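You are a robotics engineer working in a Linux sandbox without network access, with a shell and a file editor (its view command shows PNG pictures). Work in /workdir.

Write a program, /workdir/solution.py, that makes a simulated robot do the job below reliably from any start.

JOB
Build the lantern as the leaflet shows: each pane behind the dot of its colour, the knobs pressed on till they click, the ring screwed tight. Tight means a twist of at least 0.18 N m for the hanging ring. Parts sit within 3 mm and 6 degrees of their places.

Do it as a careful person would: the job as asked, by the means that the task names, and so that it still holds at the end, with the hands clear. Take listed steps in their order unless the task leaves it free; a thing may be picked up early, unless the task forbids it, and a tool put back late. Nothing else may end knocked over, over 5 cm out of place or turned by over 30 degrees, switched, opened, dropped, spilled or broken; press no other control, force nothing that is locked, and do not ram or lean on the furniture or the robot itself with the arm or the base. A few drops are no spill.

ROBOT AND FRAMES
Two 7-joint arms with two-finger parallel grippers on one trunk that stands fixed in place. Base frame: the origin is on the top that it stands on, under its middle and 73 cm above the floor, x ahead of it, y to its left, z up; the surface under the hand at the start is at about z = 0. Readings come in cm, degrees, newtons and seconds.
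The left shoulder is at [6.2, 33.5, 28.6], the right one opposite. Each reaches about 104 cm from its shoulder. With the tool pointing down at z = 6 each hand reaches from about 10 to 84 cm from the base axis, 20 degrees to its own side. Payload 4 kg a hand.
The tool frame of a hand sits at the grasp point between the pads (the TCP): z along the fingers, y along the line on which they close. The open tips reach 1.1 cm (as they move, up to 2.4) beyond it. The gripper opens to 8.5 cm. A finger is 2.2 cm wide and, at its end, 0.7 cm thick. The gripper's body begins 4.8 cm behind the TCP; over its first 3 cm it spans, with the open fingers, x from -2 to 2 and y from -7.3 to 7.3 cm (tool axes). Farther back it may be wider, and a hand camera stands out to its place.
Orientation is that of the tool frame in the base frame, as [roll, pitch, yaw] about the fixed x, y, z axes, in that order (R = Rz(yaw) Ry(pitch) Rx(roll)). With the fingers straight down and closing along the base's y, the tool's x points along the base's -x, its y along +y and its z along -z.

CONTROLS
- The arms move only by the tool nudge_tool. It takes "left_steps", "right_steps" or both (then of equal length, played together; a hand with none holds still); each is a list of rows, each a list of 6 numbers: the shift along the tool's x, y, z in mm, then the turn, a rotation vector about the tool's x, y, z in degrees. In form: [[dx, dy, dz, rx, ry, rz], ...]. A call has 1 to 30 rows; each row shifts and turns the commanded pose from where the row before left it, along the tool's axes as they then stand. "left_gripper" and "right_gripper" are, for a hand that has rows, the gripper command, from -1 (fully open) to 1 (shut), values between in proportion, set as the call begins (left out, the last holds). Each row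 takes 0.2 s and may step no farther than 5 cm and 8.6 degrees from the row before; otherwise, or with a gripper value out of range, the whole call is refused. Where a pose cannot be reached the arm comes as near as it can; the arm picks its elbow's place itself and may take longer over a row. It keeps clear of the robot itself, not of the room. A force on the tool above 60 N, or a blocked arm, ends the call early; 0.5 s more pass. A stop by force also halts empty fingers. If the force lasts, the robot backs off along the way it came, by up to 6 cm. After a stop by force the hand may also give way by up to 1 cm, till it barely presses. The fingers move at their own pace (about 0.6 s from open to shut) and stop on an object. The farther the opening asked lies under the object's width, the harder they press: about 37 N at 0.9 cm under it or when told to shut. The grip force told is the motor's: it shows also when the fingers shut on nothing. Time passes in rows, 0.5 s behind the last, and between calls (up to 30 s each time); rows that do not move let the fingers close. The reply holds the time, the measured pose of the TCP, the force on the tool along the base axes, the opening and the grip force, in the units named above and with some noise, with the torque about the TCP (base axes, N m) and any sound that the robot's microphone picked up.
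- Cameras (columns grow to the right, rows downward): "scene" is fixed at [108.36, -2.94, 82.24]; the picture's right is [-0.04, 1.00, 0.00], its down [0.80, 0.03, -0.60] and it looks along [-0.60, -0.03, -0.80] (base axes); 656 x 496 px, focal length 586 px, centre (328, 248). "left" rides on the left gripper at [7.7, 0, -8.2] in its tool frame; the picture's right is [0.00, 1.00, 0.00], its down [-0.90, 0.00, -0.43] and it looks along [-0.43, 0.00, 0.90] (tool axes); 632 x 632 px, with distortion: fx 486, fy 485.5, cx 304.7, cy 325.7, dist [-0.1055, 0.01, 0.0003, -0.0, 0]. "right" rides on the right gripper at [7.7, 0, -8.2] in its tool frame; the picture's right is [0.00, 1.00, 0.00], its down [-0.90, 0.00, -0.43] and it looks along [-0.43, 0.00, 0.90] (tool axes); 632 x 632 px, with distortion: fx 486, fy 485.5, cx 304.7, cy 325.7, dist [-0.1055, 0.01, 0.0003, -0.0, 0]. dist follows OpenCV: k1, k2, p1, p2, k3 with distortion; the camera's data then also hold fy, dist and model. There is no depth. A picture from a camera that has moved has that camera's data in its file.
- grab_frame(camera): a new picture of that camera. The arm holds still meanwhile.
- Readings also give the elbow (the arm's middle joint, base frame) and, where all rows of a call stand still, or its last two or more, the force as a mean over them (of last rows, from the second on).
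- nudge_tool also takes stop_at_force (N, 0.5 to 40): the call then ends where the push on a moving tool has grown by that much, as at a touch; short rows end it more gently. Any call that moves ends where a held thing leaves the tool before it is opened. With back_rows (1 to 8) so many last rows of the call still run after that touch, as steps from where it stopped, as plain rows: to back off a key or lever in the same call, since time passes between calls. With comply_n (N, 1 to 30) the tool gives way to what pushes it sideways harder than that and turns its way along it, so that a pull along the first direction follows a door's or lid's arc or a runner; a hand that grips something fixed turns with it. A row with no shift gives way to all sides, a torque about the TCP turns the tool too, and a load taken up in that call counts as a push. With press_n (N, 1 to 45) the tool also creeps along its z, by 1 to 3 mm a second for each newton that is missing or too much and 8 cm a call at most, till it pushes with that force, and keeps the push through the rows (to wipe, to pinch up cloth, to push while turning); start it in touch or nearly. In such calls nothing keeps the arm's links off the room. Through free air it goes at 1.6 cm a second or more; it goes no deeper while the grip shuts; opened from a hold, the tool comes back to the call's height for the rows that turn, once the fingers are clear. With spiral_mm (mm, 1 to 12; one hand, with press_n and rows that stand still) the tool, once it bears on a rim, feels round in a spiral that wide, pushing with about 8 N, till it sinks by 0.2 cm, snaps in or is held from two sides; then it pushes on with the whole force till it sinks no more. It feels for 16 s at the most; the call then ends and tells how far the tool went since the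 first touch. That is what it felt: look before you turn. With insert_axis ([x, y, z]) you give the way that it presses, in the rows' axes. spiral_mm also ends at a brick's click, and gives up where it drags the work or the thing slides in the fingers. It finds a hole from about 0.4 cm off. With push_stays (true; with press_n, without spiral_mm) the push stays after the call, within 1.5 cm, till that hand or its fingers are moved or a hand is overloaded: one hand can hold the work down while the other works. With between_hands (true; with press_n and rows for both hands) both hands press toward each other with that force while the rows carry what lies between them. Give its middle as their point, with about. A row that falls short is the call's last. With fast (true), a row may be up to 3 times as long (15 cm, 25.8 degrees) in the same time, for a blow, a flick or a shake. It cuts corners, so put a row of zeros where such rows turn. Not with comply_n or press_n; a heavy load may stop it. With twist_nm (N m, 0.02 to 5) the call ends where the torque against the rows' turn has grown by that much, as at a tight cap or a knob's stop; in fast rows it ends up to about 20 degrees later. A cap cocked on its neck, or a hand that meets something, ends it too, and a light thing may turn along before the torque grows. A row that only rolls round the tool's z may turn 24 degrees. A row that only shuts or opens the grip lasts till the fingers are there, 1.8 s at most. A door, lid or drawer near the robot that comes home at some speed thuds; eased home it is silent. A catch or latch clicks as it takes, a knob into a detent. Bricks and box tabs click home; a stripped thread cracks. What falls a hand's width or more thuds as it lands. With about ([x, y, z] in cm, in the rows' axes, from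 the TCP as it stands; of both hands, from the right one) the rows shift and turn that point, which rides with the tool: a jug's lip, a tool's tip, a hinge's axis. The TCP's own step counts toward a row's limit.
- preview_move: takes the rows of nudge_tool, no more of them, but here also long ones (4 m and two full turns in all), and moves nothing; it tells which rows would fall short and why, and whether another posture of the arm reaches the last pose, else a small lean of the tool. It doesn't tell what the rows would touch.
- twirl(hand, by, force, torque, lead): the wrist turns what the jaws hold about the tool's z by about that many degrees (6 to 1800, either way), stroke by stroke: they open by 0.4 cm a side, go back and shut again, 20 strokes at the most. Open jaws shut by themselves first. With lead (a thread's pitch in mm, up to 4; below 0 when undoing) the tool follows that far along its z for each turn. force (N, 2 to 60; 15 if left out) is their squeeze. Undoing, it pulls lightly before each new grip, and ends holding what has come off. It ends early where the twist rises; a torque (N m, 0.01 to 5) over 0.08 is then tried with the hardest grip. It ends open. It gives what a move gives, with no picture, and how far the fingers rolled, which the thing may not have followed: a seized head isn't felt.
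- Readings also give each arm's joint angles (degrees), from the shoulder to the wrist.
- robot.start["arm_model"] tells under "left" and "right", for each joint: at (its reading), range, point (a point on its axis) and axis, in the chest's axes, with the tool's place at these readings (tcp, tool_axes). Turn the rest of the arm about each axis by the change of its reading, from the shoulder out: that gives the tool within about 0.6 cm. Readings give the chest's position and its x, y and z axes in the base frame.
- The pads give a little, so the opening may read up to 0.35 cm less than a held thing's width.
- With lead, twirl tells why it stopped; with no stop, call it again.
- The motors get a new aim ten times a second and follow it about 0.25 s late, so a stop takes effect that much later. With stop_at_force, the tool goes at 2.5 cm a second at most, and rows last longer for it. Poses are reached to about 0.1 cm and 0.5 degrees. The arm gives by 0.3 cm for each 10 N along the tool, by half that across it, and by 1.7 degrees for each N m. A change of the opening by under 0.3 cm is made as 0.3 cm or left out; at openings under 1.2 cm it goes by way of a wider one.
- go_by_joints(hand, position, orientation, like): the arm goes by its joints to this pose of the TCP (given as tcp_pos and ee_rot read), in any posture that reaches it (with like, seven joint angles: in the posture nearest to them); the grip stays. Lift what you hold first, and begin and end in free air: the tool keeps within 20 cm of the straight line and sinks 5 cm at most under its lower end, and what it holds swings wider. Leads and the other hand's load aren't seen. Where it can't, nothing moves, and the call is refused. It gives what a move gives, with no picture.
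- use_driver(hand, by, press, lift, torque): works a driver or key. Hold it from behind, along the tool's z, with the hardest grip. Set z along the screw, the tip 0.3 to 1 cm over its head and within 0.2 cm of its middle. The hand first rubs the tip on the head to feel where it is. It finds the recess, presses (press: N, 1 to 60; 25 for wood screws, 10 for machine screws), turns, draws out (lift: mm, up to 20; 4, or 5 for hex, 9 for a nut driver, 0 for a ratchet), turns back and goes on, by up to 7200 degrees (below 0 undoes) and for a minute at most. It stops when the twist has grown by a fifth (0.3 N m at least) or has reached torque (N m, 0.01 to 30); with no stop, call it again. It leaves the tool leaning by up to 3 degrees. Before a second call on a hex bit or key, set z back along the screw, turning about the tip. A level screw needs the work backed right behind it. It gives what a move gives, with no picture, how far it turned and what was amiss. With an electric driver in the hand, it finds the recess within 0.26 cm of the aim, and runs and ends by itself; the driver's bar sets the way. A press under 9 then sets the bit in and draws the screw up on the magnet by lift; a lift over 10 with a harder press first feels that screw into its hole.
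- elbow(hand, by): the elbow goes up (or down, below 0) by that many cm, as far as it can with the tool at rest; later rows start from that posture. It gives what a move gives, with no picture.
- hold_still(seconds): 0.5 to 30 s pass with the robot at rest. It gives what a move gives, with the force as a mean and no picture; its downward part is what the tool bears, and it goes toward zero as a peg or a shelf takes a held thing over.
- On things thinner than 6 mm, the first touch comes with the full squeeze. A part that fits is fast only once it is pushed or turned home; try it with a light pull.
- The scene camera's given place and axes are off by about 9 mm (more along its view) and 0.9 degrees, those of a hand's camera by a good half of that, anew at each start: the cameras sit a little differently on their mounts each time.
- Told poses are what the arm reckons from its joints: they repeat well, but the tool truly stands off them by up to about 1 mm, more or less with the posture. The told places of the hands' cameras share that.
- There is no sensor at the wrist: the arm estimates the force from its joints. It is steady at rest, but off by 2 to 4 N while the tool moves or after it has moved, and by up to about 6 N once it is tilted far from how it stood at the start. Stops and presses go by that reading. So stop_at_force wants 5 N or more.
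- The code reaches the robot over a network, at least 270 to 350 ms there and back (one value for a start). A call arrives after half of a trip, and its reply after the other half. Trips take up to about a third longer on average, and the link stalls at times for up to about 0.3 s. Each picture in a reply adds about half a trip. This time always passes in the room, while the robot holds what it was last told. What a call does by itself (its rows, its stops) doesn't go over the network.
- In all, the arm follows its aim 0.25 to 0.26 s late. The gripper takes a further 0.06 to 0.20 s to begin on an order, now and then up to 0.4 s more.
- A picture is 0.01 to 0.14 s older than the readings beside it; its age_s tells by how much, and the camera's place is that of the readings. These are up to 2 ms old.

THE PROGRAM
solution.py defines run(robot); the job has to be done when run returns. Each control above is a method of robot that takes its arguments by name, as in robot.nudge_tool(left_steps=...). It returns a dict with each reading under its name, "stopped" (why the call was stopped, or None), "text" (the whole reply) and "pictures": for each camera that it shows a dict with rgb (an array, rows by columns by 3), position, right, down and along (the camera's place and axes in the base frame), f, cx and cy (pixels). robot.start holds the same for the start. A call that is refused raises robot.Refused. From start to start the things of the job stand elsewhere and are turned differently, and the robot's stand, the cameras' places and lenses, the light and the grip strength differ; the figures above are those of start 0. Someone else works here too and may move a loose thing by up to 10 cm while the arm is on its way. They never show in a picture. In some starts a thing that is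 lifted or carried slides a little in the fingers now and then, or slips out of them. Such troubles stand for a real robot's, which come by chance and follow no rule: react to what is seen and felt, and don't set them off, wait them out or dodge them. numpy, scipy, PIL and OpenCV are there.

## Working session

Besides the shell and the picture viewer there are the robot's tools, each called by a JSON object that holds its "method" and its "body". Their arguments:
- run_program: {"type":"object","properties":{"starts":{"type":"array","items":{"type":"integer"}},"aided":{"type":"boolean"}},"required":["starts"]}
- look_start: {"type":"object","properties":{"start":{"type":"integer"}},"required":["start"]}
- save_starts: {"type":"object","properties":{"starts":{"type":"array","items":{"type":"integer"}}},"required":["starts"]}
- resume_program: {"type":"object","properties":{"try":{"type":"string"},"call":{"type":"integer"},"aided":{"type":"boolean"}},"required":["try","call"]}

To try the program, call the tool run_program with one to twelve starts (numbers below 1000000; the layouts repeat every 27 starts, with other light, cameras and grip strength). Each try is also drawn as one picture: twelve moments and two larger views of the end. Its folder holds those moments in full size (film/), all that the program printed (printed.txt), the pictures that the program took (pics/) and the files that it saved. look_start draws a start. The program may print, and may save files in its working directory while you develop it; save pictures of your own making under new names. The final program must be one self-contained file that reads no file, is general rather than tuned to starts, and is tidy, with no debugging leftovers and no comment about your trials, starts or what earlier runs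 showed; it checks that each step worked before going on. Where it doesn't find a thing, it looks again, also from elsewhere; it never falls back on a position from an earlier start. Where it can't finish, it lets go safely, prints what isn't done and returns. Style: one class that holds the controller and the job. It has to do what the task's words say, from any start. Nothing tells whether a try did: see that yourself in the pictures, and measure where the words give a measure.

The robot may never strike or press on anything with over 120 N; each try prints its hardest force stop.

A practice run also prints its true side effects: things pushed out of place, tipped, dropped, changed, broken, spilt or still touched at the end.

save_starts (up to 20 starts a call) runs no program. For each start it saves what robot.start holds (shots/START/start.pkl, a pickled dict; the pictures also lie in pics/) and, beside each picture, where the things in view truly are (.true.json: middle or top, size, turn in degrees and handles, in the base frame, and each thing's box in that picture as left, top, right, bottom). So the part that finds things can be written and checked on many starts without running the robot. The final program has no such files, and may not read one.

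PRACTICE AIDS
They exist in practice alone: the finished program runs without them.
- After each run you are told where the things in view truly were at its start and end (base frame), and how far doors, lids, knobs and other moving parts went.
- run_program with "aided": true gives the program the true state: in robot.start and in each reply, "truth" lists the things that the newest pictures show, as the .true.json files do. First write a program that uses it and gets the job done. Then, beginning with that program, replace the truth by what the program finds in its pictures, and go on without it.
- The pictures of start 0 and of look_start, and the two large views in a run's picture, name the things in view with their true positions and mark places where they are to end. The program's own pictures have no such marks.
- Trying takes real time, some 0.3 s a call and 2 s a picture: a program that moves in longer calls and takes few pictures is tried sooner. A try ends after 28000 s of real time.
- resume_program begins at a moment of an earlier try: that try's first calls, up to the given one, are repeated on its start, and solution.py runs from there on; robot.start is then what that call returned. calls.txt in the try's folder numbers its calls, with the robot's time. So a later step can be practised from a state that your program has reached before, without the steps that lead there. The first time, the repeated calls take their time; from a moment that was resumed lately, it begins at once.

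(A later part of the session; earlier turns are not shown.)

{"method": "run_program", "body": {"starts": [0,4]}}

```text
start 0: the program ran to its end; ended at 662 s after 256 calls; force stops 0; side effects: none; picture: runs/011_start0/film.png
truly, at the start (base frame, cm): lantern frame middle [43.0, -3.7, 7.6], turned -46.0 degrees; lantern candlestick middle [37.4, 12.7, 4.6], turned -47.0 degrees; drip pan middle [40.7, 22.2, 1.4], turned 143.0 degrees; lantern candle middle [25.4, 18.0, 3.3], turned 104.0 degrees; red lantern pane middle [65.2, -19.0, 6.8], turned 135.0 degrees; yellow lantern pane middle [66.0, -28.0, 6.8], turned 135.0 degrees; green lantern pane middle [67.2, -12.7, 6.8], turned 135.0 degrees; blue lantern pane middle [72.3, -26.0, 6.8], turned 135.0 degrees; red lantern pane middle [57.0, -27.2, 6.8], turned 135.0 degrees; yellow lantern pane middle [74.2, -19.8, 6.8], turned 135.0 degrees; green lantern pane middle [59.0, -20.9, 6.8], turned 135.0 degrees; blue lantern pane middle [64.1, -34.2, 6.8], turned 135.0 degrees; lantern roof middle [14.6, 12.1, 5.0], turned 45.0 degrees; lantern crown middle [31.5, 25.5, 1.7], turned -137.0 degrees; smoke hood middle [24.5, 31.1, 1.4], turned -92.0 degrees; acorn knob middle [69.7, -6.7, 1.9], turned 135.0 degrees
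truly, at the end (base frame, cm): lantern frame middle [43.0, -3.7, 7.6], turned -46.0 degrees; lantern candlestick middle [43.0, -3.7, 5.6], turned 93.0 degrees; drip pan middle [59.3, 3.5, 0.6], turned 141.0 degrees; lantern candle middle [25.4, 18.0, 3.3], turned 104.0 degrees; red lantern pane middle [65.2, -19.0, 6.8], turned 135.0 degrees; yellow lantern pane middle [66.0, -28.0, 6.8], turned 135.0 degrees; green lantern pane middle [67.2, -12.7, 6.8], turned 135.0 degrees; blue lantern pane middle [72.3, -26.0, 6.8], turned 135.0 degrees; red lantern pane middle [57.0, -27.2, 6.8], turned 135.0 degrees; yellow lantern pane middle [74.2, -19.8, 6.8], turned 135.0 degrees; green lantern pane middle [59.0, -20.9, 6.8], turned 135.0 degrees; blue lantern pane middle [64.1, -34.2, 6.8], turned 135.0 degrees; lantern roof middle [14.6, 12.1, 5.0], turned 45.0 degrees; lantern crown middle [31.5, 25.5, 1.7], turned -137.0 degrees; smoke hood middle [24.5, 31.1, 1.4], turned -92.0 degrees; acorn knob middle [69.7, -6.7, 1.9], turned 135.0 degrees
 w 5.57 
[246]   TEXT left joints allow a turn about the tool's z of: [130.0, -280.0]
[246]  = take drip pan width 5.57 hold [0.02 0.   2.2 ] [0.2s cpu, sim 634.3, real 922]
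[247]   nudge_tool {} t 637.0 [59.35, 3.5, 20.45] [-179.8, 0.0, -105.0] F [0.8, 1.2, -0.1] T [-0.21, 0.07, -0.06] w 5.57 
[247]   TEXT left joints allow a turn about the tool's z of: [110.0, -280.0]
[248]   go_by_joints {'hand': 'left'} t 638.2 [59.22, 3.56, 20.42] [-179.8, 0.0, -105.0] F [0.8, 0.7, 0.6] T [-0.12, -0.01, -0.1] w 5.57 
[249]   nudge_tool {'stop_at_force': 10} t 645.4 [59.14, 3.63, 5.22] [-179.8, 0.0, -105.0] F [0.5, 0.3, 0.4] T [-0.08, -0.04, 0.05] w 5.57 
[249]   TEXT left joints allow a turn about the tool's z of: [130.0, -290.0]
[250]   fit#319 drip pan v[250] q 0.86 d [-0.05 -0.02  0.02] [0.1 0.2 0. ] -> (59.18 3.66 3.00 tilt 0.2 yaw 0.1 ax 93)
[250]   fit#320 drip pan v[250] q 0.87 d [-0.12 -0.02  0.09] [ 0.2 -0.4  0.3] -> (59.19 3.73 2.93 tilt 0.5 yaw -0.2 ax -129)
[251]   nudge_tool {'stop_at_force': 10} t 647.9 [59.16, 3.62, 3.21] [-179.8, 0.0, -105.0] F [0.8, 1.1, 1.0] T [-0.14, -0.09, 0.01] w 5.57 
[251]   TEXT left joints allow a turn about the tool's z of: [130.0, -290.0]
[252]   nudge_tool {'stop_at_force': 7.0} t 650.4 [59.27, 3.56, 2.22] [-179.8, 0.0, -105.0] F [-0.1, 3.0, 6.5] T [-0.22, -0.1, 0.05] w 5.57 
[252]   TEXT left joints allow a turn about the tool's z of: [130.0, -290.0]
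[253]   nudge_tool {'left_gripper': -0.48235294117647065} t 652.6 [59.27, 3.56, 2.22] [-179.8, 0.0, -105.0] F [0.6, 1.7, 0.7] T [-0.24, -0.17, 0.01] w 6.35 
[253]   TEXT left joints allow a turn about the tool's z of: [130.0, -290.0]
[254]   nudge_tool {} t 654.1 [59.11, 3.58, 4.84] [-179.8, 0.0, -105.0] F [0.0, -0.3, -0.3] T [0.04, -0.15, -0.11] w 6.35 
[254]   TEXT left joints allow a turn about the tool's z of: [130.0, -290.0]
[254]  = set_down   [0.2s cpu, sim 654.1, real 956]
[254] = install drip pan  [4.9s cpu, sim 654.1, real 956]
Stopped: the drip pan could not be fitted.
Not fitted: drip pan, candle, red pane, yellow pane, green pane, blue pane, red pane, yellow pane, green pane, blue pane, roof, knob, knob, knob, knob, crown, smoke hood, ring.
[255] nudge_tool {} t 656.8 [59.18, 3.49, 20.07] [-179.8, 0.0, -105.0] F [-0.1, 0.6, -1.8] T [0.12, 0.13, -0.25] w 6.35 
[255] TEXT left joints allow a turn about the tool's z of: [110.0, -280.0]
[256] go_by_joints {'hand': 'left'} t 661.7 [37.1, 54.79, 40.0] [180.0, -0.3, 35.1] F [-0.2, -0.8, 0.3] T [0.29, 0.06, 0.08] w 6.35

start 4: the program ran to its end; ended at 649 s after 236 calls; force stops 0; side effects: none; picture: runs/011_start4/film.png
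truly, at the start (base frame, cm): lantern frame middle [52.4, -10.0, 7.6], turned 28.0 degrees; lantern candlestick middle [50.5, 9.4, 4.6], turned 153.0 degrees; drip pan middle [60.1, 9.7, 1.4], turned 93.0 degrees; lantern candle middle [45.4, 8.2, 3.3], turned 93.0 degrees; red lantern pane middle [47.7, -34.5, 6.8], turned 90.0 degrees; yellow lantern pane middle [41.9, -41.5, 6.8], turned 90.0 degrees; green lantern pane middle [53.5, -31.5, 6.8], turned 90.0 degrees; blue lantern pane middle [47.7, -44.5, 6.8], turned 90.0 degrees; red lantern pane middle [36.1, -34.5, 6.8], turned 90.0 degrees; yellow lantern pane middle [53.5, -41.5, 6.8], turned 90.0 degrees; green lantern pane middle [41.9, -31.5, 6.8], turned 90.0 degrees; blue lantern pane middle [36.1, -44.5, 6.8], turned 90.0 degrees; lantern roof middle [42.7, 31.7, 4.9], turned -81.0 degrees; lantern crown middle [57.7, 39.3, 0.9], turned -15.0 degrees; smoke hood middle [60.8, 19.7, 1.4], turned 68.0 degrees; acorn knob middle [59.5, -29.0, 1.9], turned 90.0 degrees
truly, at the end (base frame, cm): lantern frame middle [52.4, -10.0, 7.6], turned 28.0 degrees; lantern candlestick middle [52.4, -10.0, 5.6], turned -105.0 degrees; drip pan middle [48.1, -60.5, 0.6], turned 91.0 degrees; lantern candle middle [45.4, 8.2, 3.3], turned 93.0 degrees; red lantern pane middle [47.7, -34.5, 6.8], turned 90.0 degrees; yellow lantern pane middle [41.9, -41.5, 6.8], turned 90.0 degrees; green lantern pane middle [53.5, -31.5, 6.8], turned 90.0 degrees; blue lantern pane middle [47.7, -44.5, 6.8], turned 90.0 degrees; red lantern pane middle [36.1, -34.5, 6.8], turned 90.0 degrees; yellow lantern pane middle [53.5, -41.5, 6.8], turned 90.0 degrees; green lantern pane middle [41.9, -31.5, 6.8], turned 90.0 degrees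; blue lantern pane middle [36.1, -44.5, 6.8], turned 90.0 degrees; lantern roof middle [42.7, 31.7, 4.9], turned -81.0 degrees; lantern crown middle [57.7, 39.3, 0.9], turned -15.0 degrees; smoke hood middle [60.8, 19.7, 1.4], turned 68.0 degrees; acorn knob middle [59.5, -29.0, 1.9], turned 90.0 degrees
ht joints allow a turn about the tool's z of: [90.0, -360.0]
[226]  = take drip pan width 5.44 hold [0.07 0.   2.24] [0.1s cpu, sim 619.2, real 921]
[227]   nudge_tool {} t 621.9 [47.98, -60.4, 20.58] [180.0, 0.1, -165.3] F [0.5, -1.4, -1.4] T [0.17, 0.2, -0.1] w 5.44 
[227]   TEXT right joints allow a turn about the tool's z of: [90.0, -350.0]
[228]   go_by_joints {'hand': 'right'} t 622.9 [48.05, -60.32, 20.53] [-179.9, 0.1, -165.3] F [-0.1, -1.6, -1.1] T [0.21, 0.1, -0.14] w 5.44 
[229]   nudge_tool {'stop_at_force': 10} t 630.0 [48.08, -60.36, 5.22] [-179.9, 0.1, -165.3] F [1.5, -0.6, 0.9] T [0.0, 0.1, 0.02] w 5.44 
[229]   TEXT right joints allow a turn about the tool's z of: [90.0, -360.0]
[230]   fit#321 drip pan v[230] q 0.92 d [-0.    0.04  0.04] [ 0.1 -0.1 -0. ] -> (48.01 -60.34 2.95 tilt 0.1 yaw 0.1 ax 146)
[230]   fit#322 drip pan v[230] q 0.92 d [-0.05  0.05  0.1 ] [ 0.2 -0.7  0.2] -> (48.06 -60.32 2.89 tilt 0.7 yaw -0.1 ax 178)
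[231]   nudge_tool {'stop_at_force': 10} t 632.3 [48.09, -60.41, 3.24] [-180.0, 0.1, -165.8] F [0.2, -0.7, 0.7] T [0.08, 0.08, -0.02] w 5.44 
[231]   TEXT right joints allow a turn about the tool's z of: [90.0, -360.0]
[232]   nudge_tool {'stop_at_force': 7.0} t 634.7 [48.17, -60.47, 2.24] [-180.0, 0.2, -165.8] F [0.4, 0.7, 5.5] T [-0.13, 0.22, -0.06] w 5.44 
[232]   TEXT right joints allow a turn about the tool's z of: [90.0, -360.0]
[233]   nudge_tool {'right_gripper': -0.48235294117647065} t 636.8 [48.18, -60.48, 2.24] [-180.0, 0.1, -165.8] F [0.8, -0.2, 0.6] T [-0.09, 0.25, -0.09] w 6.32 
[233]   TEXT right joints allow a turn about the tool's z of: [90.0, -360.0]
[234]   nudge_tool {} t 638.2 [48.13, -60.44, 4.92] [-179.9, 0.1, -165.8] F [0.6, 0.1, -2.2] T [-0.08, 0.03, -0.04] w 6.32 
[234]   TEXT right joints allow a turn about the tool's z of: [90.0, -360.0]
[234]  = set_down   [0.1s cpu, sim 638.2, real 958]
[234] = install drip pan  [5.0s cpu, sim 638.2, real 958]
Stopped: the drip pan could not be fitted.
Not fitted: drip pan, candle, red pane, yellow pane, green pane, blue pane, red pane, yellow pane, green pane, blue pane, roof, knob, knob, knob, knob, crown, smoke hood, ring.
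[235] nudge_tool {} t 640.8 [48.09, -60.41, 20.1] [-179.9, 0.2, -165.8] F [0.4, -0.5, -1.9] T [0.06, 0.25, 0.04] w 6.32 
[235] TEXT right joints allow a turn about the tool's z of: [90.0, -360.0]
[236] go_by_joints {'hand': 'right'} t 648.4 [37.13, -54.77, 40.01] [-179.8, -0.1, -35.2] F [1.1, -0.9, -0.9] T [0.14, 0.16, -0.11] w 6.32
```

```bash
cd /workdir && grep -v "joints allow" runs/011_start0/printed.txt | sed -n '/CHECKPOINT/,$p' | cut -c1-230 | head -90
```

```text
[63] CHECKPOINT candlestick
[63]  = plan candlestick cost 0.47 left h 6.85 hold [-0.    0.    8.03] axis [ 0. -0. -1.] [0.7s cpu, sim 158.1, real 242]
[64]   go_by_joints {'hand': 'right'} t 192.9 [37.08, -54.86, 39.98] [-179.8, -0.2, -35.3] F [-0.2, 0.0, 0.1] T [0.12, -0.11, 0.07] w 8.53 
[65]   go_by_joints {'hand': 'left'} t 197.0 [37.3, 12.66, 19.32] [-179.9, -0.1, -90.1] F [0.9, 1.5, -0.3] T [-0.21, 0.15, 0.06] w 8.53 
[66]   nudge_tool {'left_gripper': -0.0023529411764704466} t 198.9 [37.34, 12.67, 19.29] [-179.9, -0.2, -90.0] F [1.0, -0.2, 0.4] T [0.02, 0.13, 0.07] w 4.29 
[67]   fit#261 candlestick v[67] q 0.93 d [ 0.03 -0.02  0.12] [ 0.6  0.2 -0.4] -> (37.37 12.66 0.89 tilt 0.6 yaw 9.0 ax -75)
[67]   fit#262 candlestick v[67] q 0.93 d [ 0.01 -0.   -0.  ] [0.  0.  0.8] -> (37.38 12.66 0.80 tilt 0.0 yaw 9.8 ax -58)
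[68]   nudge_tool {'stop_at_force': 10} t 202.8 [37.37, 12.7, 13.79] [-179.9, 0.3, -90.0] F [0.3, 1.2, 0.8] T [-0.36, 0.05, -0.1] w 4.29 
[69]   fit#263 candlestick v[67, 69] q 0.94 d [-0.01  0.02  0.02] [0.5 0.1 2.6] -> (37.37 12.68 0.82 tilt 0.5 yaw 11.9 ax -77)
[69]   fit#264 candlestick v[67, 69] q 0.96 d [ 0.01 -0.02 -0.02] [0.  0.  2.6] -> (37.38 12.66 0.78 tilt 0.0 yaw 14.6 ax -63)
[70]   nudge_tool {'stop_at_force': 10} t 205.7 [37.39, 12.7, 10.82] [179.7, 0.0, -90.0] F [1.0, -0.2, 0.0] T [0.01, 0.31, 0.17] w 4.29 
[71]   nudge_tool {} t 206.9 [37.39, 12.58, 10.85] [179.7, 0.0, -90.0] F [0.5, 0.0, 0.2] T [0.0, 0.21, 0.17] w 4.29 
[72]   nudge_tool {} t 208.3 [37.41, 12.69, 10.72] [179.7, 0.0, -90.0] F [0.6, 0.6, 0.2] T [0.0, 0.2, 0.14] w 4.29 
[73]   nudge_tool {} t 209.6 [37.39, 12.67, 10.84] [179.7, 0.0, -90.0] F [-1.1, 0.9, 0.7] T [-0.03, -0.02, 0.12] w 4.32 
[74]   nudge_tool {'stop_at_force': 7.0} t 211.7 [37.35, 12.65, 8.8] [-179.8, 0.0, -90.1] F [0.8, 0.6, 1.7] T [-0.07, 0.15, 0.08] w 4.29 
[75]   nudge_tool {'left_gripper': 0.6094117647058823} t 213.6 [37.37, 12.64, 8.82] [-179.8, 0.0, -90.0] F [0.8, 0.6, 2.0] T [-0.07, 0.13, 0.09] w 2.67 
[76]   nudge_tool {'stop_at_force': 10} t 215.9 [37.39, 12.69, 11.87] [-179.8, 0.0, -90.0] F [1.5, 0.8, -2.1] T [-0.13, 0.32, 0.03] w 2.67 
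[76]  = take candlestick width 2.67 hold [-0.02  0.02  8.04] [0.2s cpu, sim 215.9, real 301]
[77]   nudge_tool {} t 218.6 [37.37, 12.68, 26.23] [-179.8, 0.0, -90.0] F [-1.4, 1.1, -2.1] T [-0.18, -0.29, -0.01] w 2.67 
[78]   go_by_joints {'hand': 'left'} t 227.6 [39.14, -8.35, 28.43] [-179.7, 0.1, 49.4] F [0.7, 2.1, -0.9] T [-0.37, 0.08, 0.11] w 2.67 
[79]   fit#265 candlestick v[79] q 0.78 d [-0.03 -0.03  0.03] [-0.1 -0.7 -0. ] -> (39.07 -8.36 20.37 tilt 0.8 yaw 148.7 ax 46)
[79]   fit#266 candlestick v[79] q 0.86 d [-0.16 -0.03  0.4 ] [-0.1  1.6  0.1] -> (38.97 -8.46 19.99 tilt 1.5 yaw 148.6 ax -131)
[79]   fit#267 frame v[79] q 0.91 d [-0.03  0.14  0.04] [0.  0.  0.2] -> (42.97 -3.67 0.04 tilt 0.0 yaw 134.2 ax -64)
[80]   nudge_tool {'stop_at_force': 10} t 232.2 [42.94, -3.69, 24.61] [-179.7, -0.6, 50.3] F [0.4, 0.1, -1.5] T [-0.1, 0.07, -0.08] w 2.67 
[81]   nudge_tool {'stop_at_force': 10} t 238.1 [42.98, -3.78, 12.53] [-179.8, -0.8, 50.0] F [0.4, 0.4, -2.5] T [-0.04, -0.01, 0.04] w 2.67 
[82]   fit#268 candlestick v[82] q 0.81 d [-0.05  0.06  0.  ] [-0.1  0.1 -0. ] -> (43.01 -3.78 4.46 tilt 0.2 yaw 149.3 ax -168)
[82]   fit#269 candlestick v[82] q 0.91 d [-0.12  0.06  0.21] [-0.2  1.5  0.1] -> (42.97 -3.83 4.25 tilt 1.6 yaw 149.2 ax -141)
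[82]   fit#270 frame v[79, 82] q 0.84 d [ 0.02 -0.05  0.05] [-0.  0.  0.] -> (42.99 -3.72 0.05 tilt 0.1 yaw 134.3 ax 50)
[83]   nudge_tool {'stop_at_force': 10} t 240.2 [42.99, -3.66, 11.75] [-179.8, -0.8, 50.0] F [0.6, 0.8, 0.1] T [-0.16, -0.04, 0.05] w 2.67 
[84]   nudge_tool {} t 241.5 [42.95, -3.74, 11.84] [-179.9, -0.8, 50.0] F [1.3, 1.5, -1.1] T [-0.27, 0.08, 0.02] w 2.67 
[84]  = aim   [0.3s cpu, sim 241.5, real 345]
[85]   nudge_tool {'stop_at_force': 7.0} t 244.6 [42.99, -3.74, 9.86] [-179.8, -0.7, 50.0] F [0.7, 1.2, 4.0] T [0.03, 0.26, 0.01] w 2.67 
[85]  = slide_on candlestick True short [-0.   -0.04 -0.06] [0.0s cpu, sim 244.6, real 350]
[86]  nudge_tool {'left_gripper': 0.2094117647058823} t 246.7 [42.98, -3.75, 9.86] [-179.9, -0.8, 50.0] F [1.3, 0.1, 0.3] T [0.02, 0.13, 0.03] w 3.39 
[87]  nudge_tool {} t 248.1 [42.97, -3.72, 12.55] [-179.9, -0.8, 50.0] F [-0.2, -0.4, -0.1] T [0.04, -0.06, -0.22] w 3.39 
[88]   fit#271 frame v[88] q 0.79 d [ 0.   -0.03  0.02] [-0.   0.1  0.1] -> (43.00 -3.75 0.02 tilt 0.1 yaw 134.4 ax 19)
[88]   fit#272 candlestick v[88] q 0.89 d [-0.05  0.01 -0.03] [-0.7  0.5  0.1] -> (42.95 -3.74 1.79 tilt 0.9 yaw 149.4 ax 52)
[88]  = sits candlestick candlestick True (42.95 -3.74 1.82 tilt 0.1 yaw 149.3 ax 19) q 0.89 [0.1s cpu, sim 248.1, real 356]
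[88] = install candlestick  [1.4s cpu, sim 248.1, real 356]
[88] CHECKPOINT drip pan
[88]  = plan drip pan None [5.8s cpu, sim 248.1, real 362]
[88]  = plan drip pan cost 0.40 left h 0.65 hold [-0.    0.    2.17] axis [ 0. -0. -1.] [0.6s cpu, sim 248.1, real 363]
[89]   nudge_tool {} t 257.2 [42.98, -3.75, 20.61] [-179.9, -0.8, 50.0] F [0.1, 0.9, -0.5] T [-0.03, -0.06, 0.03] w 3.39 
[90]   go_by_joints {'hand': 'left'} t 265.9 [40.68, 22.17, 20.54] [-179.8, -0.3, -74.7] F [1.5, -0.6, 0.5] T [0.15, 0.05, -0.06] w 3.39 
[91]   nudge_tool {'left_gripper': -0.6941176470588233} t 267.8 [40.68, 22.22, 20.52] [-179.9, -0.3, -75.2] F [0.7, 0.5, 0.2] T [0.05, -0.09, -0.04] w 7.19 
[92]   fit#273 drip pan v[92] q 0.95 d [ 0.03  0.03 -0.1 ] [0.4 0.3 0.8] -> (40.74 22.26 0.68 tilt 0.5 yaw 3.9 ax -51)
[92]   fit#274 drip pan v[92] q 0.94 d [ 0.01 -0.03 -0.01] [-0. -0. -0.] -> (40.75 22.22 0.79 tilt 0.0 yaw 3.9 ax 111)
[93]   nudge_tool {'stop_at_force': 10} t 274.5 [40.73, 22.26, 8.05] [179.8, 0.2, -74.8] F [0.5, 0.2, 0.5] T [0.0, 0.08, 0.15] w 7.19 
[94]   fit#275 drip pan v[92, 94] q 0.97 d [ 0.    0.02 -0.05] [-0.1  0.  -1.3] -> (40.75 22.24 0.74 tilt 0.1 yaw 1.8 ax 82)
[94]   fit#276 drip pan v[92, 94] q 0.97 d [ 0.   -0.01 -0.03] [-0.  -0.  -0.5] -> (40.76 22.23 0.77 tilt 0.0 yaw 1.4 ax 100)
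[95]   nudge_tool {'stop_at_force': 10} t 277.6 [40.76, 22.28, 4.88] [179.8, 0.2, -74.8] F [-0.4, 0.1, 0.9] T [-0.06, -0.08, -0.03] w 7.19 
[96]   nudge_tool {} t 278.8 [40.78, 22.27, 5.0] [179.9, 0.2, -74.8] F [0.2, 0.3, 0.6] T [-0.04, 0.0, -0.08] w 7.19 
[97]   nudge_tool {} t 280.1 [40.76, 22.16, 4.85] [179.8, 0.2, -74.8] F [1.0, 1.8, 1.3] T [-0.29, 0.17, -0.04] w 7.19 
[98]   nudge_tool {} t 281.4 [40.77, 22.27, 5.0] [179.8, 0.2, -74.8] F [0.0, 0.5, 0.6] T [-0.09, -0.04, -0.09] w 7.19 
[99]   nudge_tool {} t 282.6 [40.78, 22.14, 4.98] [179.8, 0.2, -74.8] F [-0.4, 1.8, 0.7] T [-0.25, -0.04, -0.06] w 7.19 
[100]   nudge_tool {'stop_at_force': 7.0} t 284.7 [40.75, 22.3, 2.87] [-179.7, 0.1, -75.3] F [0.8, 1.6, 0.9] T [-0.14, 0.24, 0.0] w 7.19 
[101]   nudge_tool {'left_gripper': -0.08235294117647052} t 286.4 [40.77, 22.29, 2.91] [-179.7, 0.0, -75.3] F [1.3, 0.1, 1.4] T [0.07, 0.27, 0.03] w 5.51 
[102]   nudge_tool {'stop_at_force': 10} t 288.6 [40.75, 22.31, 5.91] [-179.7, 0.1, -75.3] F [-0.3, 0.8, -1.9] T [-0.08, 0.07, -0.15] w 5.51 
[102]  = take drip pan width 5.51 hold [0.05 0.   2.14] [0.2s cpu, sim 288.6, real 408]
[103]   nudge_tool {} t 291.5 [40.7, 22.28, 20.46] [-179.7, 0.1, -75.3] F [0.2, 0.9, 0.0] T [-0.12, 0.21, -0.11] w 5.51 
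[104]   go_by_joints {'hand': 'left'} t 295.0 [59.18, 3.6, 20.34] [-179.8, 0.2, -78.4] F [0.5, 0.2, 0.4] T [0.0, 0.21, 0.04] w 5.51 
[105]   nudge_tool {'stop_at_force': 10} t 302.1 [59.26, 3.62, 5.16] [-179.4, -0.3, -78.4] F [0.2, -0.1, 0.6] T [-0.02, 0.09, 0.06] w 5.51 
[106]   fit#277 drip pan v[106] q 0.96 d [-0.11 -0.01  0.01] [ 0.4  0.  -0. ] -> (59.28 3.67 3.01 tilt 0.8 yaw 0.0 ax 165)
[106]   fit#278 drip pan v[106] q 0.97 d [-0.15 -0.01  0.06] [ 0.5 -0.4 -0.4] -> (59.27 3.71 2.96 tilt 0.8 yaw 0.5 ax -161)
[107]   nudge_tool {'stop_at_force': 10} t 304.7 [59.11, 3.58, 3.15] [179.6, 0.3, -78.4] F [1.0, 0.6, -0.9] T [-0.16, 0.22, 0.01] w 5.51 
[108]   nudge_tool {'stop_at_force': 7.0} t 307.3 [59.16, 3.54, 2.12] [179.7, 0.3, -78.4] F [0.1, 0.8, 0.4] T [-0.02, 0.08, 0.0] w 5.51 stopped in row 8 (left hand): the force on the tool changed by as much as was asked; the comma
[109]   nudge_tool {'left_gripper': -0.48235294117647065} t 309.0 [59.16, 3.54, 2.1] [179.7, 0.3, -78.4] F [0.4, 0.8, 0.3] T [-0.03, 0.1, -0.02] w 6.32 
[110]   nudge_tool {} t 310.4 [59.18, 3.54, 5.16] [179.7, 0.3, -78.4] F [2.2, 1.1, -1.4] T [-0.15, 0.36, -0.06] w 6.32 
[110]  = set_down   [0.2s cpu, sim 310.4, real 450]
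[110] = install drip pan  [6.9s cpu, sim 310.4, real 450]
[110] CHECKPOINT drip pan
[110]  = plan drip pan None [5.8s cpu, sim 310.4, real 456]
[110]  = plan drip pan cost 0.00 left h 0.65 hold [-0.   -0.    2.17] axis [ 0.  0. -1.] [0.3s cpu, sim 310.4, real 456]
[111]   nudge_tool {} t 319.2 [59.16, 3.53, 19.97] [179.7, 0.3, -78.4] F [0.8, 0.3, -0.1] T [-0.16, 0.02, 0.15] w 6.32 
[112]   go_by_joints {'hand': 'left'} t 321.6 [59.2, 3.56, 20.01] [179.8, 0.2, -105.1] F [1.0, 1.3, 0.3] T [-0.23, 0.26, 0.08] w 6.32 
[113]   nudge_tool {'left_gripper': -0.6941176470588233} t 323.3 [59.2, 3.57, 20.01] [179.8, 0.2, -105.1] F [1.1, 1.2, 0.3] T [-0.23, 0.27, 0.08] w 7.25 
[114]   fit#279 drip pan v[114] q 0.94 d [ 0.04 -0.09  0.01] [ 0.1 -0.2 -1.3] -> (59.18 3.52 -0.02 tilt 0.3 yaw -1.2 ax -85)
[114]   fit#280 drip pan v[114] q 0.94 d [-0.   -0.01  0.  ] [ 0.   0.  -1.7] -> (59.18 3.51 0.00 tilt 0.0 yaw -2.9 ax -45)
[115]   nudge_tool {'stop_at_force': 10} t 330.1 [59.12, 3.52, 7.13] [179.8, 0.3, -105.1] F [-0.3, 1.6, 0.4] T [-0.25, -0.12, 0.05] w 7.25 
[116]   fit#281 drip pan v[114, 116] q 0.98 d [ 0.02  0.01 -0.08] [ 0.2 -0.2 -0.4] -> (59.20 3.52 -0.08 tilt 0.2 yaw -0.3 ax -137)
[116]   fit#282 drip pan v[114, 116] q 0.97 d [-0.01 -0.02 -0.03] [-0.   0.   0.2] -> (59.19 3.50 -0.03 tilt 0.0 yaw -0.1 ax 81)
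[117]   nudge_tool {'stop_at_force': 10} t 333.1 [59.14, 3.52, 4.15] [179.9, -0.2, -105.1] F [-0.4, 0.5, -0.2] T [-0.12, -0.24, 0.03] w 7.25 
[118]   nudge_tool {} t 334.4 [59.23, 3.42, 4.19] [179.9, -0.2, -105.1] F [-0.2, 1.3, -0.8] T [-0.28, -0.15, 0.03] w 7.25 
[119]   nudge_tool {} t 335.7 [59.22, 3.5, 4.19] [-180.0, -0.2, -105.1] F [0.3, 0.1, 0.7] T [-0.1, -0.08, -0.02] w 7.25 
[120]   nudge_tool {'stop_at_force': 7.0} t 337.8 [59.19, 3.57, 2.06] [-180.0, -0.2, -104.6] F [0.6, 1.9, 0.7] T [-0.37, 0.05, 0.21] w 7.25 
[121]   nudge_tool {'left_gripper': -0.08235294117647052} t 339.7 [59.2, 3.54, 2.13] [-180.0, -0.3, -104.6] F [0.8, 0.9, 0.5] T [-0.24, 0.07, 0.18] w 5.57 
[122]   nudge_tool {'stop_at_force': 10} t 341.9 [59.15, 3.53, 5.13] [-180.0, -0.3, -104.6] F [1.0, 1.2, -1.0] T [-0.31, 0.2, 0.02] w 5.57 
[122]  = take drip pan width 5.57 hold [ 0.03 -0.    2.16] [0.2s cpu, sim 341.9, real 491]
[123]   nudge_tool {} t 344.7 [59.07, 3.51, 20.39] [-179.9, -0.3, -104.6] F [0.8, 1.2, -1.4] T [-0.14, 0.24, -0.23] w 5.57 
[124]   go_by_joints {'hand': 'left'} t 345.9 [59.19, 3.62, 20.33] [-180.0, -0.2, -104.6] F [-0.4, 1.3, -0.6] T [-0.12, 0.02, -0.15] w 5.57 
```

```bash
cd /workdir && cat dev/e3.py dev/e4.py; grep -v "joints allow" runs/008_start0/printed.txt | cut -c1-200 | head -50
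```

```text
def run(robot):
    b=B(robot); view=b.view
    b.move('right',[50,-40,38],down(-30))
    F=[48,-1.6,6]
    view('left',F,42,80,20,'a')
    view('left',F,28,88,50,'b')
    view('left',F,40,88,110,'c')
    view('left',F,27,80,170,'d')
    view('left',F,38,55,200,'e')
    view('left',[48,-1.6,9],26,30,240,'f')
    view('left',[48,-1.6,10],30,8,270,'g')
    b.move('left',[45,20,30],down(200))
    b.move('left',[40,20,30],down(135))
    view('left',[37.1,14.4,4],19,35,170,'stick')
    b.move('left',[40,20,25],down(170))
    view('left',[28,6,1],19,80,200,'ring')
    view('left',[28,6,1],21,60,260,'ring')
    b.move('left',[32,25,20],down(180))
    view('left',[14,14.6,5],27,25,205,'roof')
    b.move('left',[32,25,25],down(180))
    view('left',[14,14.6,5],26,75,150,'roof')
    b.move('left',[36,22,25],down(90))
    for g in (-1,-.5,0,.5,1):
        b.move('left',[50,5,30],down(30),grip=g,pad=4); b.show('left','grip %s'%g); robot.grab_frame(camera='left')
    b.move('left',[45,0,35],down(0),grip=-.3)
    view('right',[45,0,42],28,10,90,'gripper side') if 0 else None
    b.move('right',[45,-30,40],down(-90))
    b.move('left',[40,25,38],down(30))
    view('right',F,42,80,-20,'a')
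    view('right',F,28,88,-70,'b')
    view('right',F,40,88,-130,'c')
    view('right',F,27,80,-190,'d')
    view('right',F,36,50,-230,'e')
    b.move('right',[60,-22,30],down(-160))
    view('right',[66,-23,6],30,70,-135,'panes')
    view('right',[66,-23,6],30,70,-45,'panes')
    view('right',[70,-12,6],25,65,-100,'knobs')
def run(robot):
    b=B(robot); chest=np.array(robot.start['chest position']); M=robot.start['arm_model']
    def gj(h,p,R):
        p=np.array(p,float); q=ik(M[h],chest,p,R); print('ik',np.round(q,1))
        b.last=robot.go_by_joints(hand=h,position=list(p),orientation=list(Rot.from_matrix(R).as_euler('xyz',degrees=True)),like=list(q)); b.cmd[h]=(p,R); b.show(h,'gj')
    def sh(h,tag):
        l=b.last; print(tag,l['time_s'],'err',*b.err(h),'F',l[h+'_ft_force'],'T',l[h+'_wrist_torque'],l['stopped'])
    gj('right',[45,-45,35],down(-90)); print(b.last['text'])
    h='left'
    gj(h,[55,10,25],down(170))
    for d in ([0,0,-4],[0,0,-1],[.1,0,0],[.05,0,0],[-.05,0,0],[-.05,0,0],[-.05,0,0],[0,.03,0],[0,.03,0],[0,.03,0],[0,-.03,0],[0,0,-.3],[0,0,-.3],[0,0,-1],[0,0,-5],[0,0,0],[0,0,0]):
        b.move(h,b.cmd[h][0]+d); sh(h,str(d))
    gj(h,[55,10,14],down(90))
    b.move(h,[55,10,4],grip=1); sh(h,'down')
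    b.last=robot.hold_still(seconds=.5); sh(h,'still')
    b.move(h,[55,10,1.5],step=.1,stop_at_force=6); sh(h,'touch'); print(b.last['text'])
    b.last=robot.hold_still(seconds=.5); sh(h,'still')
    for d in (0,-.1,-.1,-.1,.1,.1,.1,.1,.1,.1):
        b.move(h,b.cmd[h][0]+[0,0,d],pad=2); sh(h,str(d)+str(b.last[h+'_tcp_pos']))
    b.move(h,[55,10,10],grip=-1); sh(h,'up')
    for a in (20,20,-20,-20):
        b.move(h,b.cmd[h][0],b.cmd[h][1]@rot([0,0,1],a),astep=4,twist_nm=.05); sh(h,'roll')
    b.move(h,[55,10,30]); 
    gj(h,[30,25,25],down(240))
    gj(h,[45,5,25],down(30))
    g=robot.grab_frame(camera='scene')
    for i in range(3):
        g=robot.grab_frame(camera=h)['pictures'][h]; p,R=b.pose(h); print(R.T@(g['position']-p), R.T@g['along'],R.T@g['right'])
Traceback (most recent call last):
  File "solution.py", line 1400, in run
    EXPERIMENT(b) if EXPERIMENT else b.run()
    ~~~~~~~~~~^^^
  File "solution.py", line 1409, in EXPERIMENT
    b.survey(); checkpoint(b,'end')
    ~~~~~~~~^^
  File "solution.py", line 1359, in f
    try: r = g(self, *a, **k)
             ~^^^^^^^^^^^^^^^
  File "solution.py", line 977, in survey
    self.use(hand)
    ~~~~~~~~^^^^^^
  File "solution.py", line 876, in use
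    self.park()
    ~~~~~~~~~^^
  File "solution.py", line 871, in park
    self.travel(pose_of(place, heading(35 * side + 90), -Z))
    ~~~~~~~~~~~^^^^^^^^^^^^^^^^^^^^^^^^^^^^^^^^^^^^^^^^^^^^^
  File "solution.py", line 856, in travel
    up, down = self.route(goal)
               ~~~~~~~~~~^^^^^^
  File "solution.py", line 852, in route
    raise RuntimeError('there is no free way for the arm')
RuntimeError: there is no free way for the arm
Traceback (most recent call last):
  File "solution.py", line 1400, in run
    EXPERIMENT(b) if EXPERIMENT else b.run()
    ~~~~~~~~~~^^^
  File "solution.py", line 1409, in EXPERIMENT
    b.survey(); checkpoint(b,'end')
    ~~~~~~~~^^
  File "solution.py", line 1359, in f
    try: r = g(self, *a, **k)
             ~^^^^^^^^^^^^^^^
  File "solution.py", line 977, in survey
    self.use(hand)
    ~~~~~~~~^^^^^^
  File "solution.py", line 876, in use
    self.park()
    ~~~~~~~~~^^
  File "solution.py", line 871, in park
    self.travel(pose_of(place, heading(35 * side + 90), -Z))
    ~~~~~~~~~~~^^^^^^^^^^^^^^^^^^^^^^^^^^^^^^^^^^^^^^^^^^^^^
  File "solution.py", line 856, in travel
    up, down = self.route(goal)
               ~~~~~~~~~~^^^^^^
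  File "solution.py", line 852, in route
    raise RuntimeError('there is no free way for the arm')
RuntimeError: there is no free way for the arm
```

```bash
cd /workdir && grep -v "joints allow" runs/007_start0/printed.txt | cut -c1-200 | sed -n 1,70p
```

```text
ik [-17.3  13.2   0.   83.4  -0.   83.4 107.3]
gj t 4.1 [45.0, -45.02, 35.01] [-180.0, -0.2, 90.0] err [ 0.   -0.02  0.01] [ 0.2  0.  -0. ] F [0.6, -0.3, 1.1] T [-0.03, 0.14, 0.02] w 8.53 0.1 q [-19.5, 13.3, -2.7, 83.2, 0.4, 83.6, 106.8] []
time_s: 4.1
left_tcp_pos: [45.51, 6.6, 37.25]
left_ee_rot: [180.0, 0.0, 180.0]
left_ft_force: [0.1, 0.0, -0.1]
left_wrist_torque: [-0.01, 0.02, 0.0]
left_grip_width: 8.53
left_grasp_force: 0.0
left_joint angles: [26.6, 23.1, -11.6, 65.9, 4.5, 91.4, 142.8]
left_elbow: [20.86, 26.2, 67.31]
right_tcp_pos: [45.0, -45.02, 35.01]
right_ee_rot: [-180.0, -0.2, 90.0]
right_ft_force: [0.6, -0.3, 1.1]
right_wrist_torque: [-0.03, 0.14, 0.02]
right_grip_width: 8.53
right_grasp_force: 0.1
right_joint angles: [-19.5, 13.3, -2.7, 83.2, 0.4, 83.6, 106.8]
right_elbow: [14.91, -36.71, 69.51]
chest position: [-0.01, -0.0, 28.57]
chest axes: [[1.0, 0.0, 0.0], [0.0, 1.0, 0.0], [0.0, 0.0, 1.0]]
ik [ 25.   34.1   0.   69.6  -0.   76.3 -15. ]
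gj t 13.0 [55.03, 9.98, 24.97] [179.9, 0.1, -10.0] err [ 0.03 -0.02 -0.03] [-0.08  0.12  0.  ] F [0.8, 0.4, -0.9] T [-0.11, 0.17, -0.16] w 8.53 0.0 q [25.6, 34.2, 1.3, 69.6, -0.9, 76.3, -14.3] []
[0, 0, -4] 14.3 err [-0.03  0.01 -0.08] [-0.08  0.12  0.  ] F [2.1, 0.0, -0.1] T [0.02, 0.32, -0.18] None
[0, 0, -1] 15.4 err [-0.01 -0.01 -0.07] [-0.08  0.12  0.  ] F [1.0, -0.7, 0.1] T [0.12, 0.23, -0.13] None
[0.1, 0, 0] 16.4 err [ 0.01 -0.01  0.  ] [-0.08  0.12  0.  ] F [-0.1, 1.7, 0.3] T [-0.19, 0.08, -0.16] None
[0.05, 0, 0] 17.5 err [0.06 0.01 0.01] [-0.1   0.02 -0.  ] F [0.1, 0.7, 0.6] T [-0.12, 0.11, -0.15] None
[-0.05, 0, 0] 18.6 err [0.07 0.   0.01] [-0.1   0.02 -0.  ] F [-0.2, -0.8, 0.8] T [0.1, 0.09, -0.17] None
[-0.05, 0, 0] 19.6 err [-0.01 -0.02 -0.02] [-0.08  0.12  0.  ] F [0.5, 0.0, -0.4] T [-0.02, 0.18, -0.16] None
[-0.05, 0, 0] 20.8 err [ 0.05 -0.02 -0.02] [-0.08  0.12  0.  ] F [0.5, 0.1, -0.4] T [-0.02, 0.18, -0.16] None
[0, 0.03, 0] 21.9 err [ 0.05 -0.05 -0.02] [-0.08  0.12  0.  ] F [0.5, -0.1, -0.4] T [-0.01, 0.17, -0.16] None
[0, 0.03, 0] 23.0 err [ 0.04  0.06 -0.01] [-0.08  0.12  0.  ] F [-0.3, 0.2, -0.7] T [-0.07, 0.08, -0.2] None
[0, 0.03, 0] 24.0 err [ 0.04  0.01 -0.01] [-0.08  0.12  0.  ] F [-0.3, 0.1, -0.7] T [-0.07, 0.08, -0.2] None
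[0, -0.03, 0] 25.1 err [ 0.04  0.05 -0.01] [-0.08  0.12  0.  ] F [-0.2, 0.1, -0.7] T [-0.07, 0.08, -0.19] None
[0, 0, -0.3] 26.2 err [-0.02  0.04  0.01] [-0.08  0.12  0.  ] F [-0.7, 1.1, 0.0] T [-0.25, -0.01, -0.1] None
[0, 0, -0.3] 27.2 err [-0.01  0.05  0.  ] [-0.08  0.12  0.  ] F [0.6, 1.0, 1.0] T [-0.19, 0.16, -0.07] None
[0, 0, -1] 28.3 err [0.01 0.   0.  ] [-0.08  0.12  0.  ] F [0.8, 0.2, -0.4] T [-0.04, 0.29, -0.02] None
[0, 0, -5] 29.6 err [ 0.04 -0.03  0.04] [-0.08  0.12  0.  ] F [0.3, 0.3, 0.3] T [-0.02, 0.05, 0.07] None
[0, 0, 0] 30.7 err [-0.01 -0.01  0.  ] [-0.08  0.12  0.  ] F [-0.8, 0.6, -0.5] T [-0.03, -0.14, 0.07] None
[0, 0, 0] 31.7 err [-0.   -0.01  0.  ] [-0.08  0.12  0.  ] F [-0.7, 0.5, -0.5] T [-0.01, -0.15, 0.07] None
ik [25.  39.9  0.  80.4  0.  59.6 65. ]
gj t 36.8 [54.95, 10.01, 13.93] [-179.9, 0.0, -90.2] err [-0.05  0.01 -0.07] [-0.  -0.1 -0.2] F [-0.4, 0.9, -0.7] T [-0.18, -0.26, 0.15] w 8.53 0.0 q [23.5, 39.9, -2.7, 80.6, 2.1, 59.3, 63.5] []
down 38.4 err [-0.05  0.05 -0.03] [ 0.   0.  -0.1] F [0.8, 0.1, -0.5] T [0.18, 0.01, -0.15] None
still 39.8 err [-0.02  0.02  0.02] [-0.1  0.  -0.1] F [2.1, -0.7, -0.6] T [0.28, 0.17, -0.11] None
SHORT (array([-0.03,  0.02,  0.91]), array([-0.1,  0. , -0.1])) bout the tool's z of: [150.0, -290.0]
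chest position: [-0.01, -0.0, 28.57]
chest axes: [[1.0, 0.0, 0.0], [0.0, 1.0, 0.0], [0.0, 0.0, 1.0]]
stopped in row 20 (left hand): the force on the tool changed by as much as was asked; the commanded pose now lies on the row's line, as far along as the tool got
STOPPED stopped in row 20 (left hand): the force on the tool changed by as much as was asked; the commanded pose now lies on the row's line, as far along as the tool got
touch 44.6 err [0. 0. 0.] [0. 0. 0.] F [0.7, 0.9, 0.2] T [0.01, 0.12, 0.03] stopped in row 20 (left hand): the force on the tool changed by as much as was asked; the commanded pose now lies on the row
time_s: 44.6
left_tcp_pos: [54.97, 10.02, 2.41]
left_ee_rot: [180.0, -0.1, -90.1]
left_ft_force: [0.7, 0.9, 0.2]
left_wrist_torque: [0.01, 0.12, 0.03]
left_grip_width: 0.0
left_grasp_force: 29.8
left_joint angles: [24.0, 49.7, -1.6, 85.9, 1.7, 44.4, 63.8]
left_elbow: [35.5, 20.39, 55.79]
right_tcp_pos: [45.01, -44.99, 35.01]
right_ee_rot: [-179.9, -0.2, 90.1]
right_ft_force: [0.3, -0.3, 1.1]
right_wrist_torque: [-0.02, 0.07, 0.03]
right_grip_width: 8.53
right_grasp_force: 0.0
right_joint angles: [-19.4, 13.3, -2.7, 83.2, 0.5, 83.6, 106.8]
right_elbow: [14.91, -36.71, 69.51]
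chest position: [-0.01, -0.0, 28.57]
chest axes: [[1.0, 0.0, 0.0], [0.0, 1.0, 0.0], [0.0, 0.0, 1.0]]
stopped in row 20 (left hand): the force on the tool changed by as much as was asked; the commanded pose now lies on the row's line, as far along as the tool got
```

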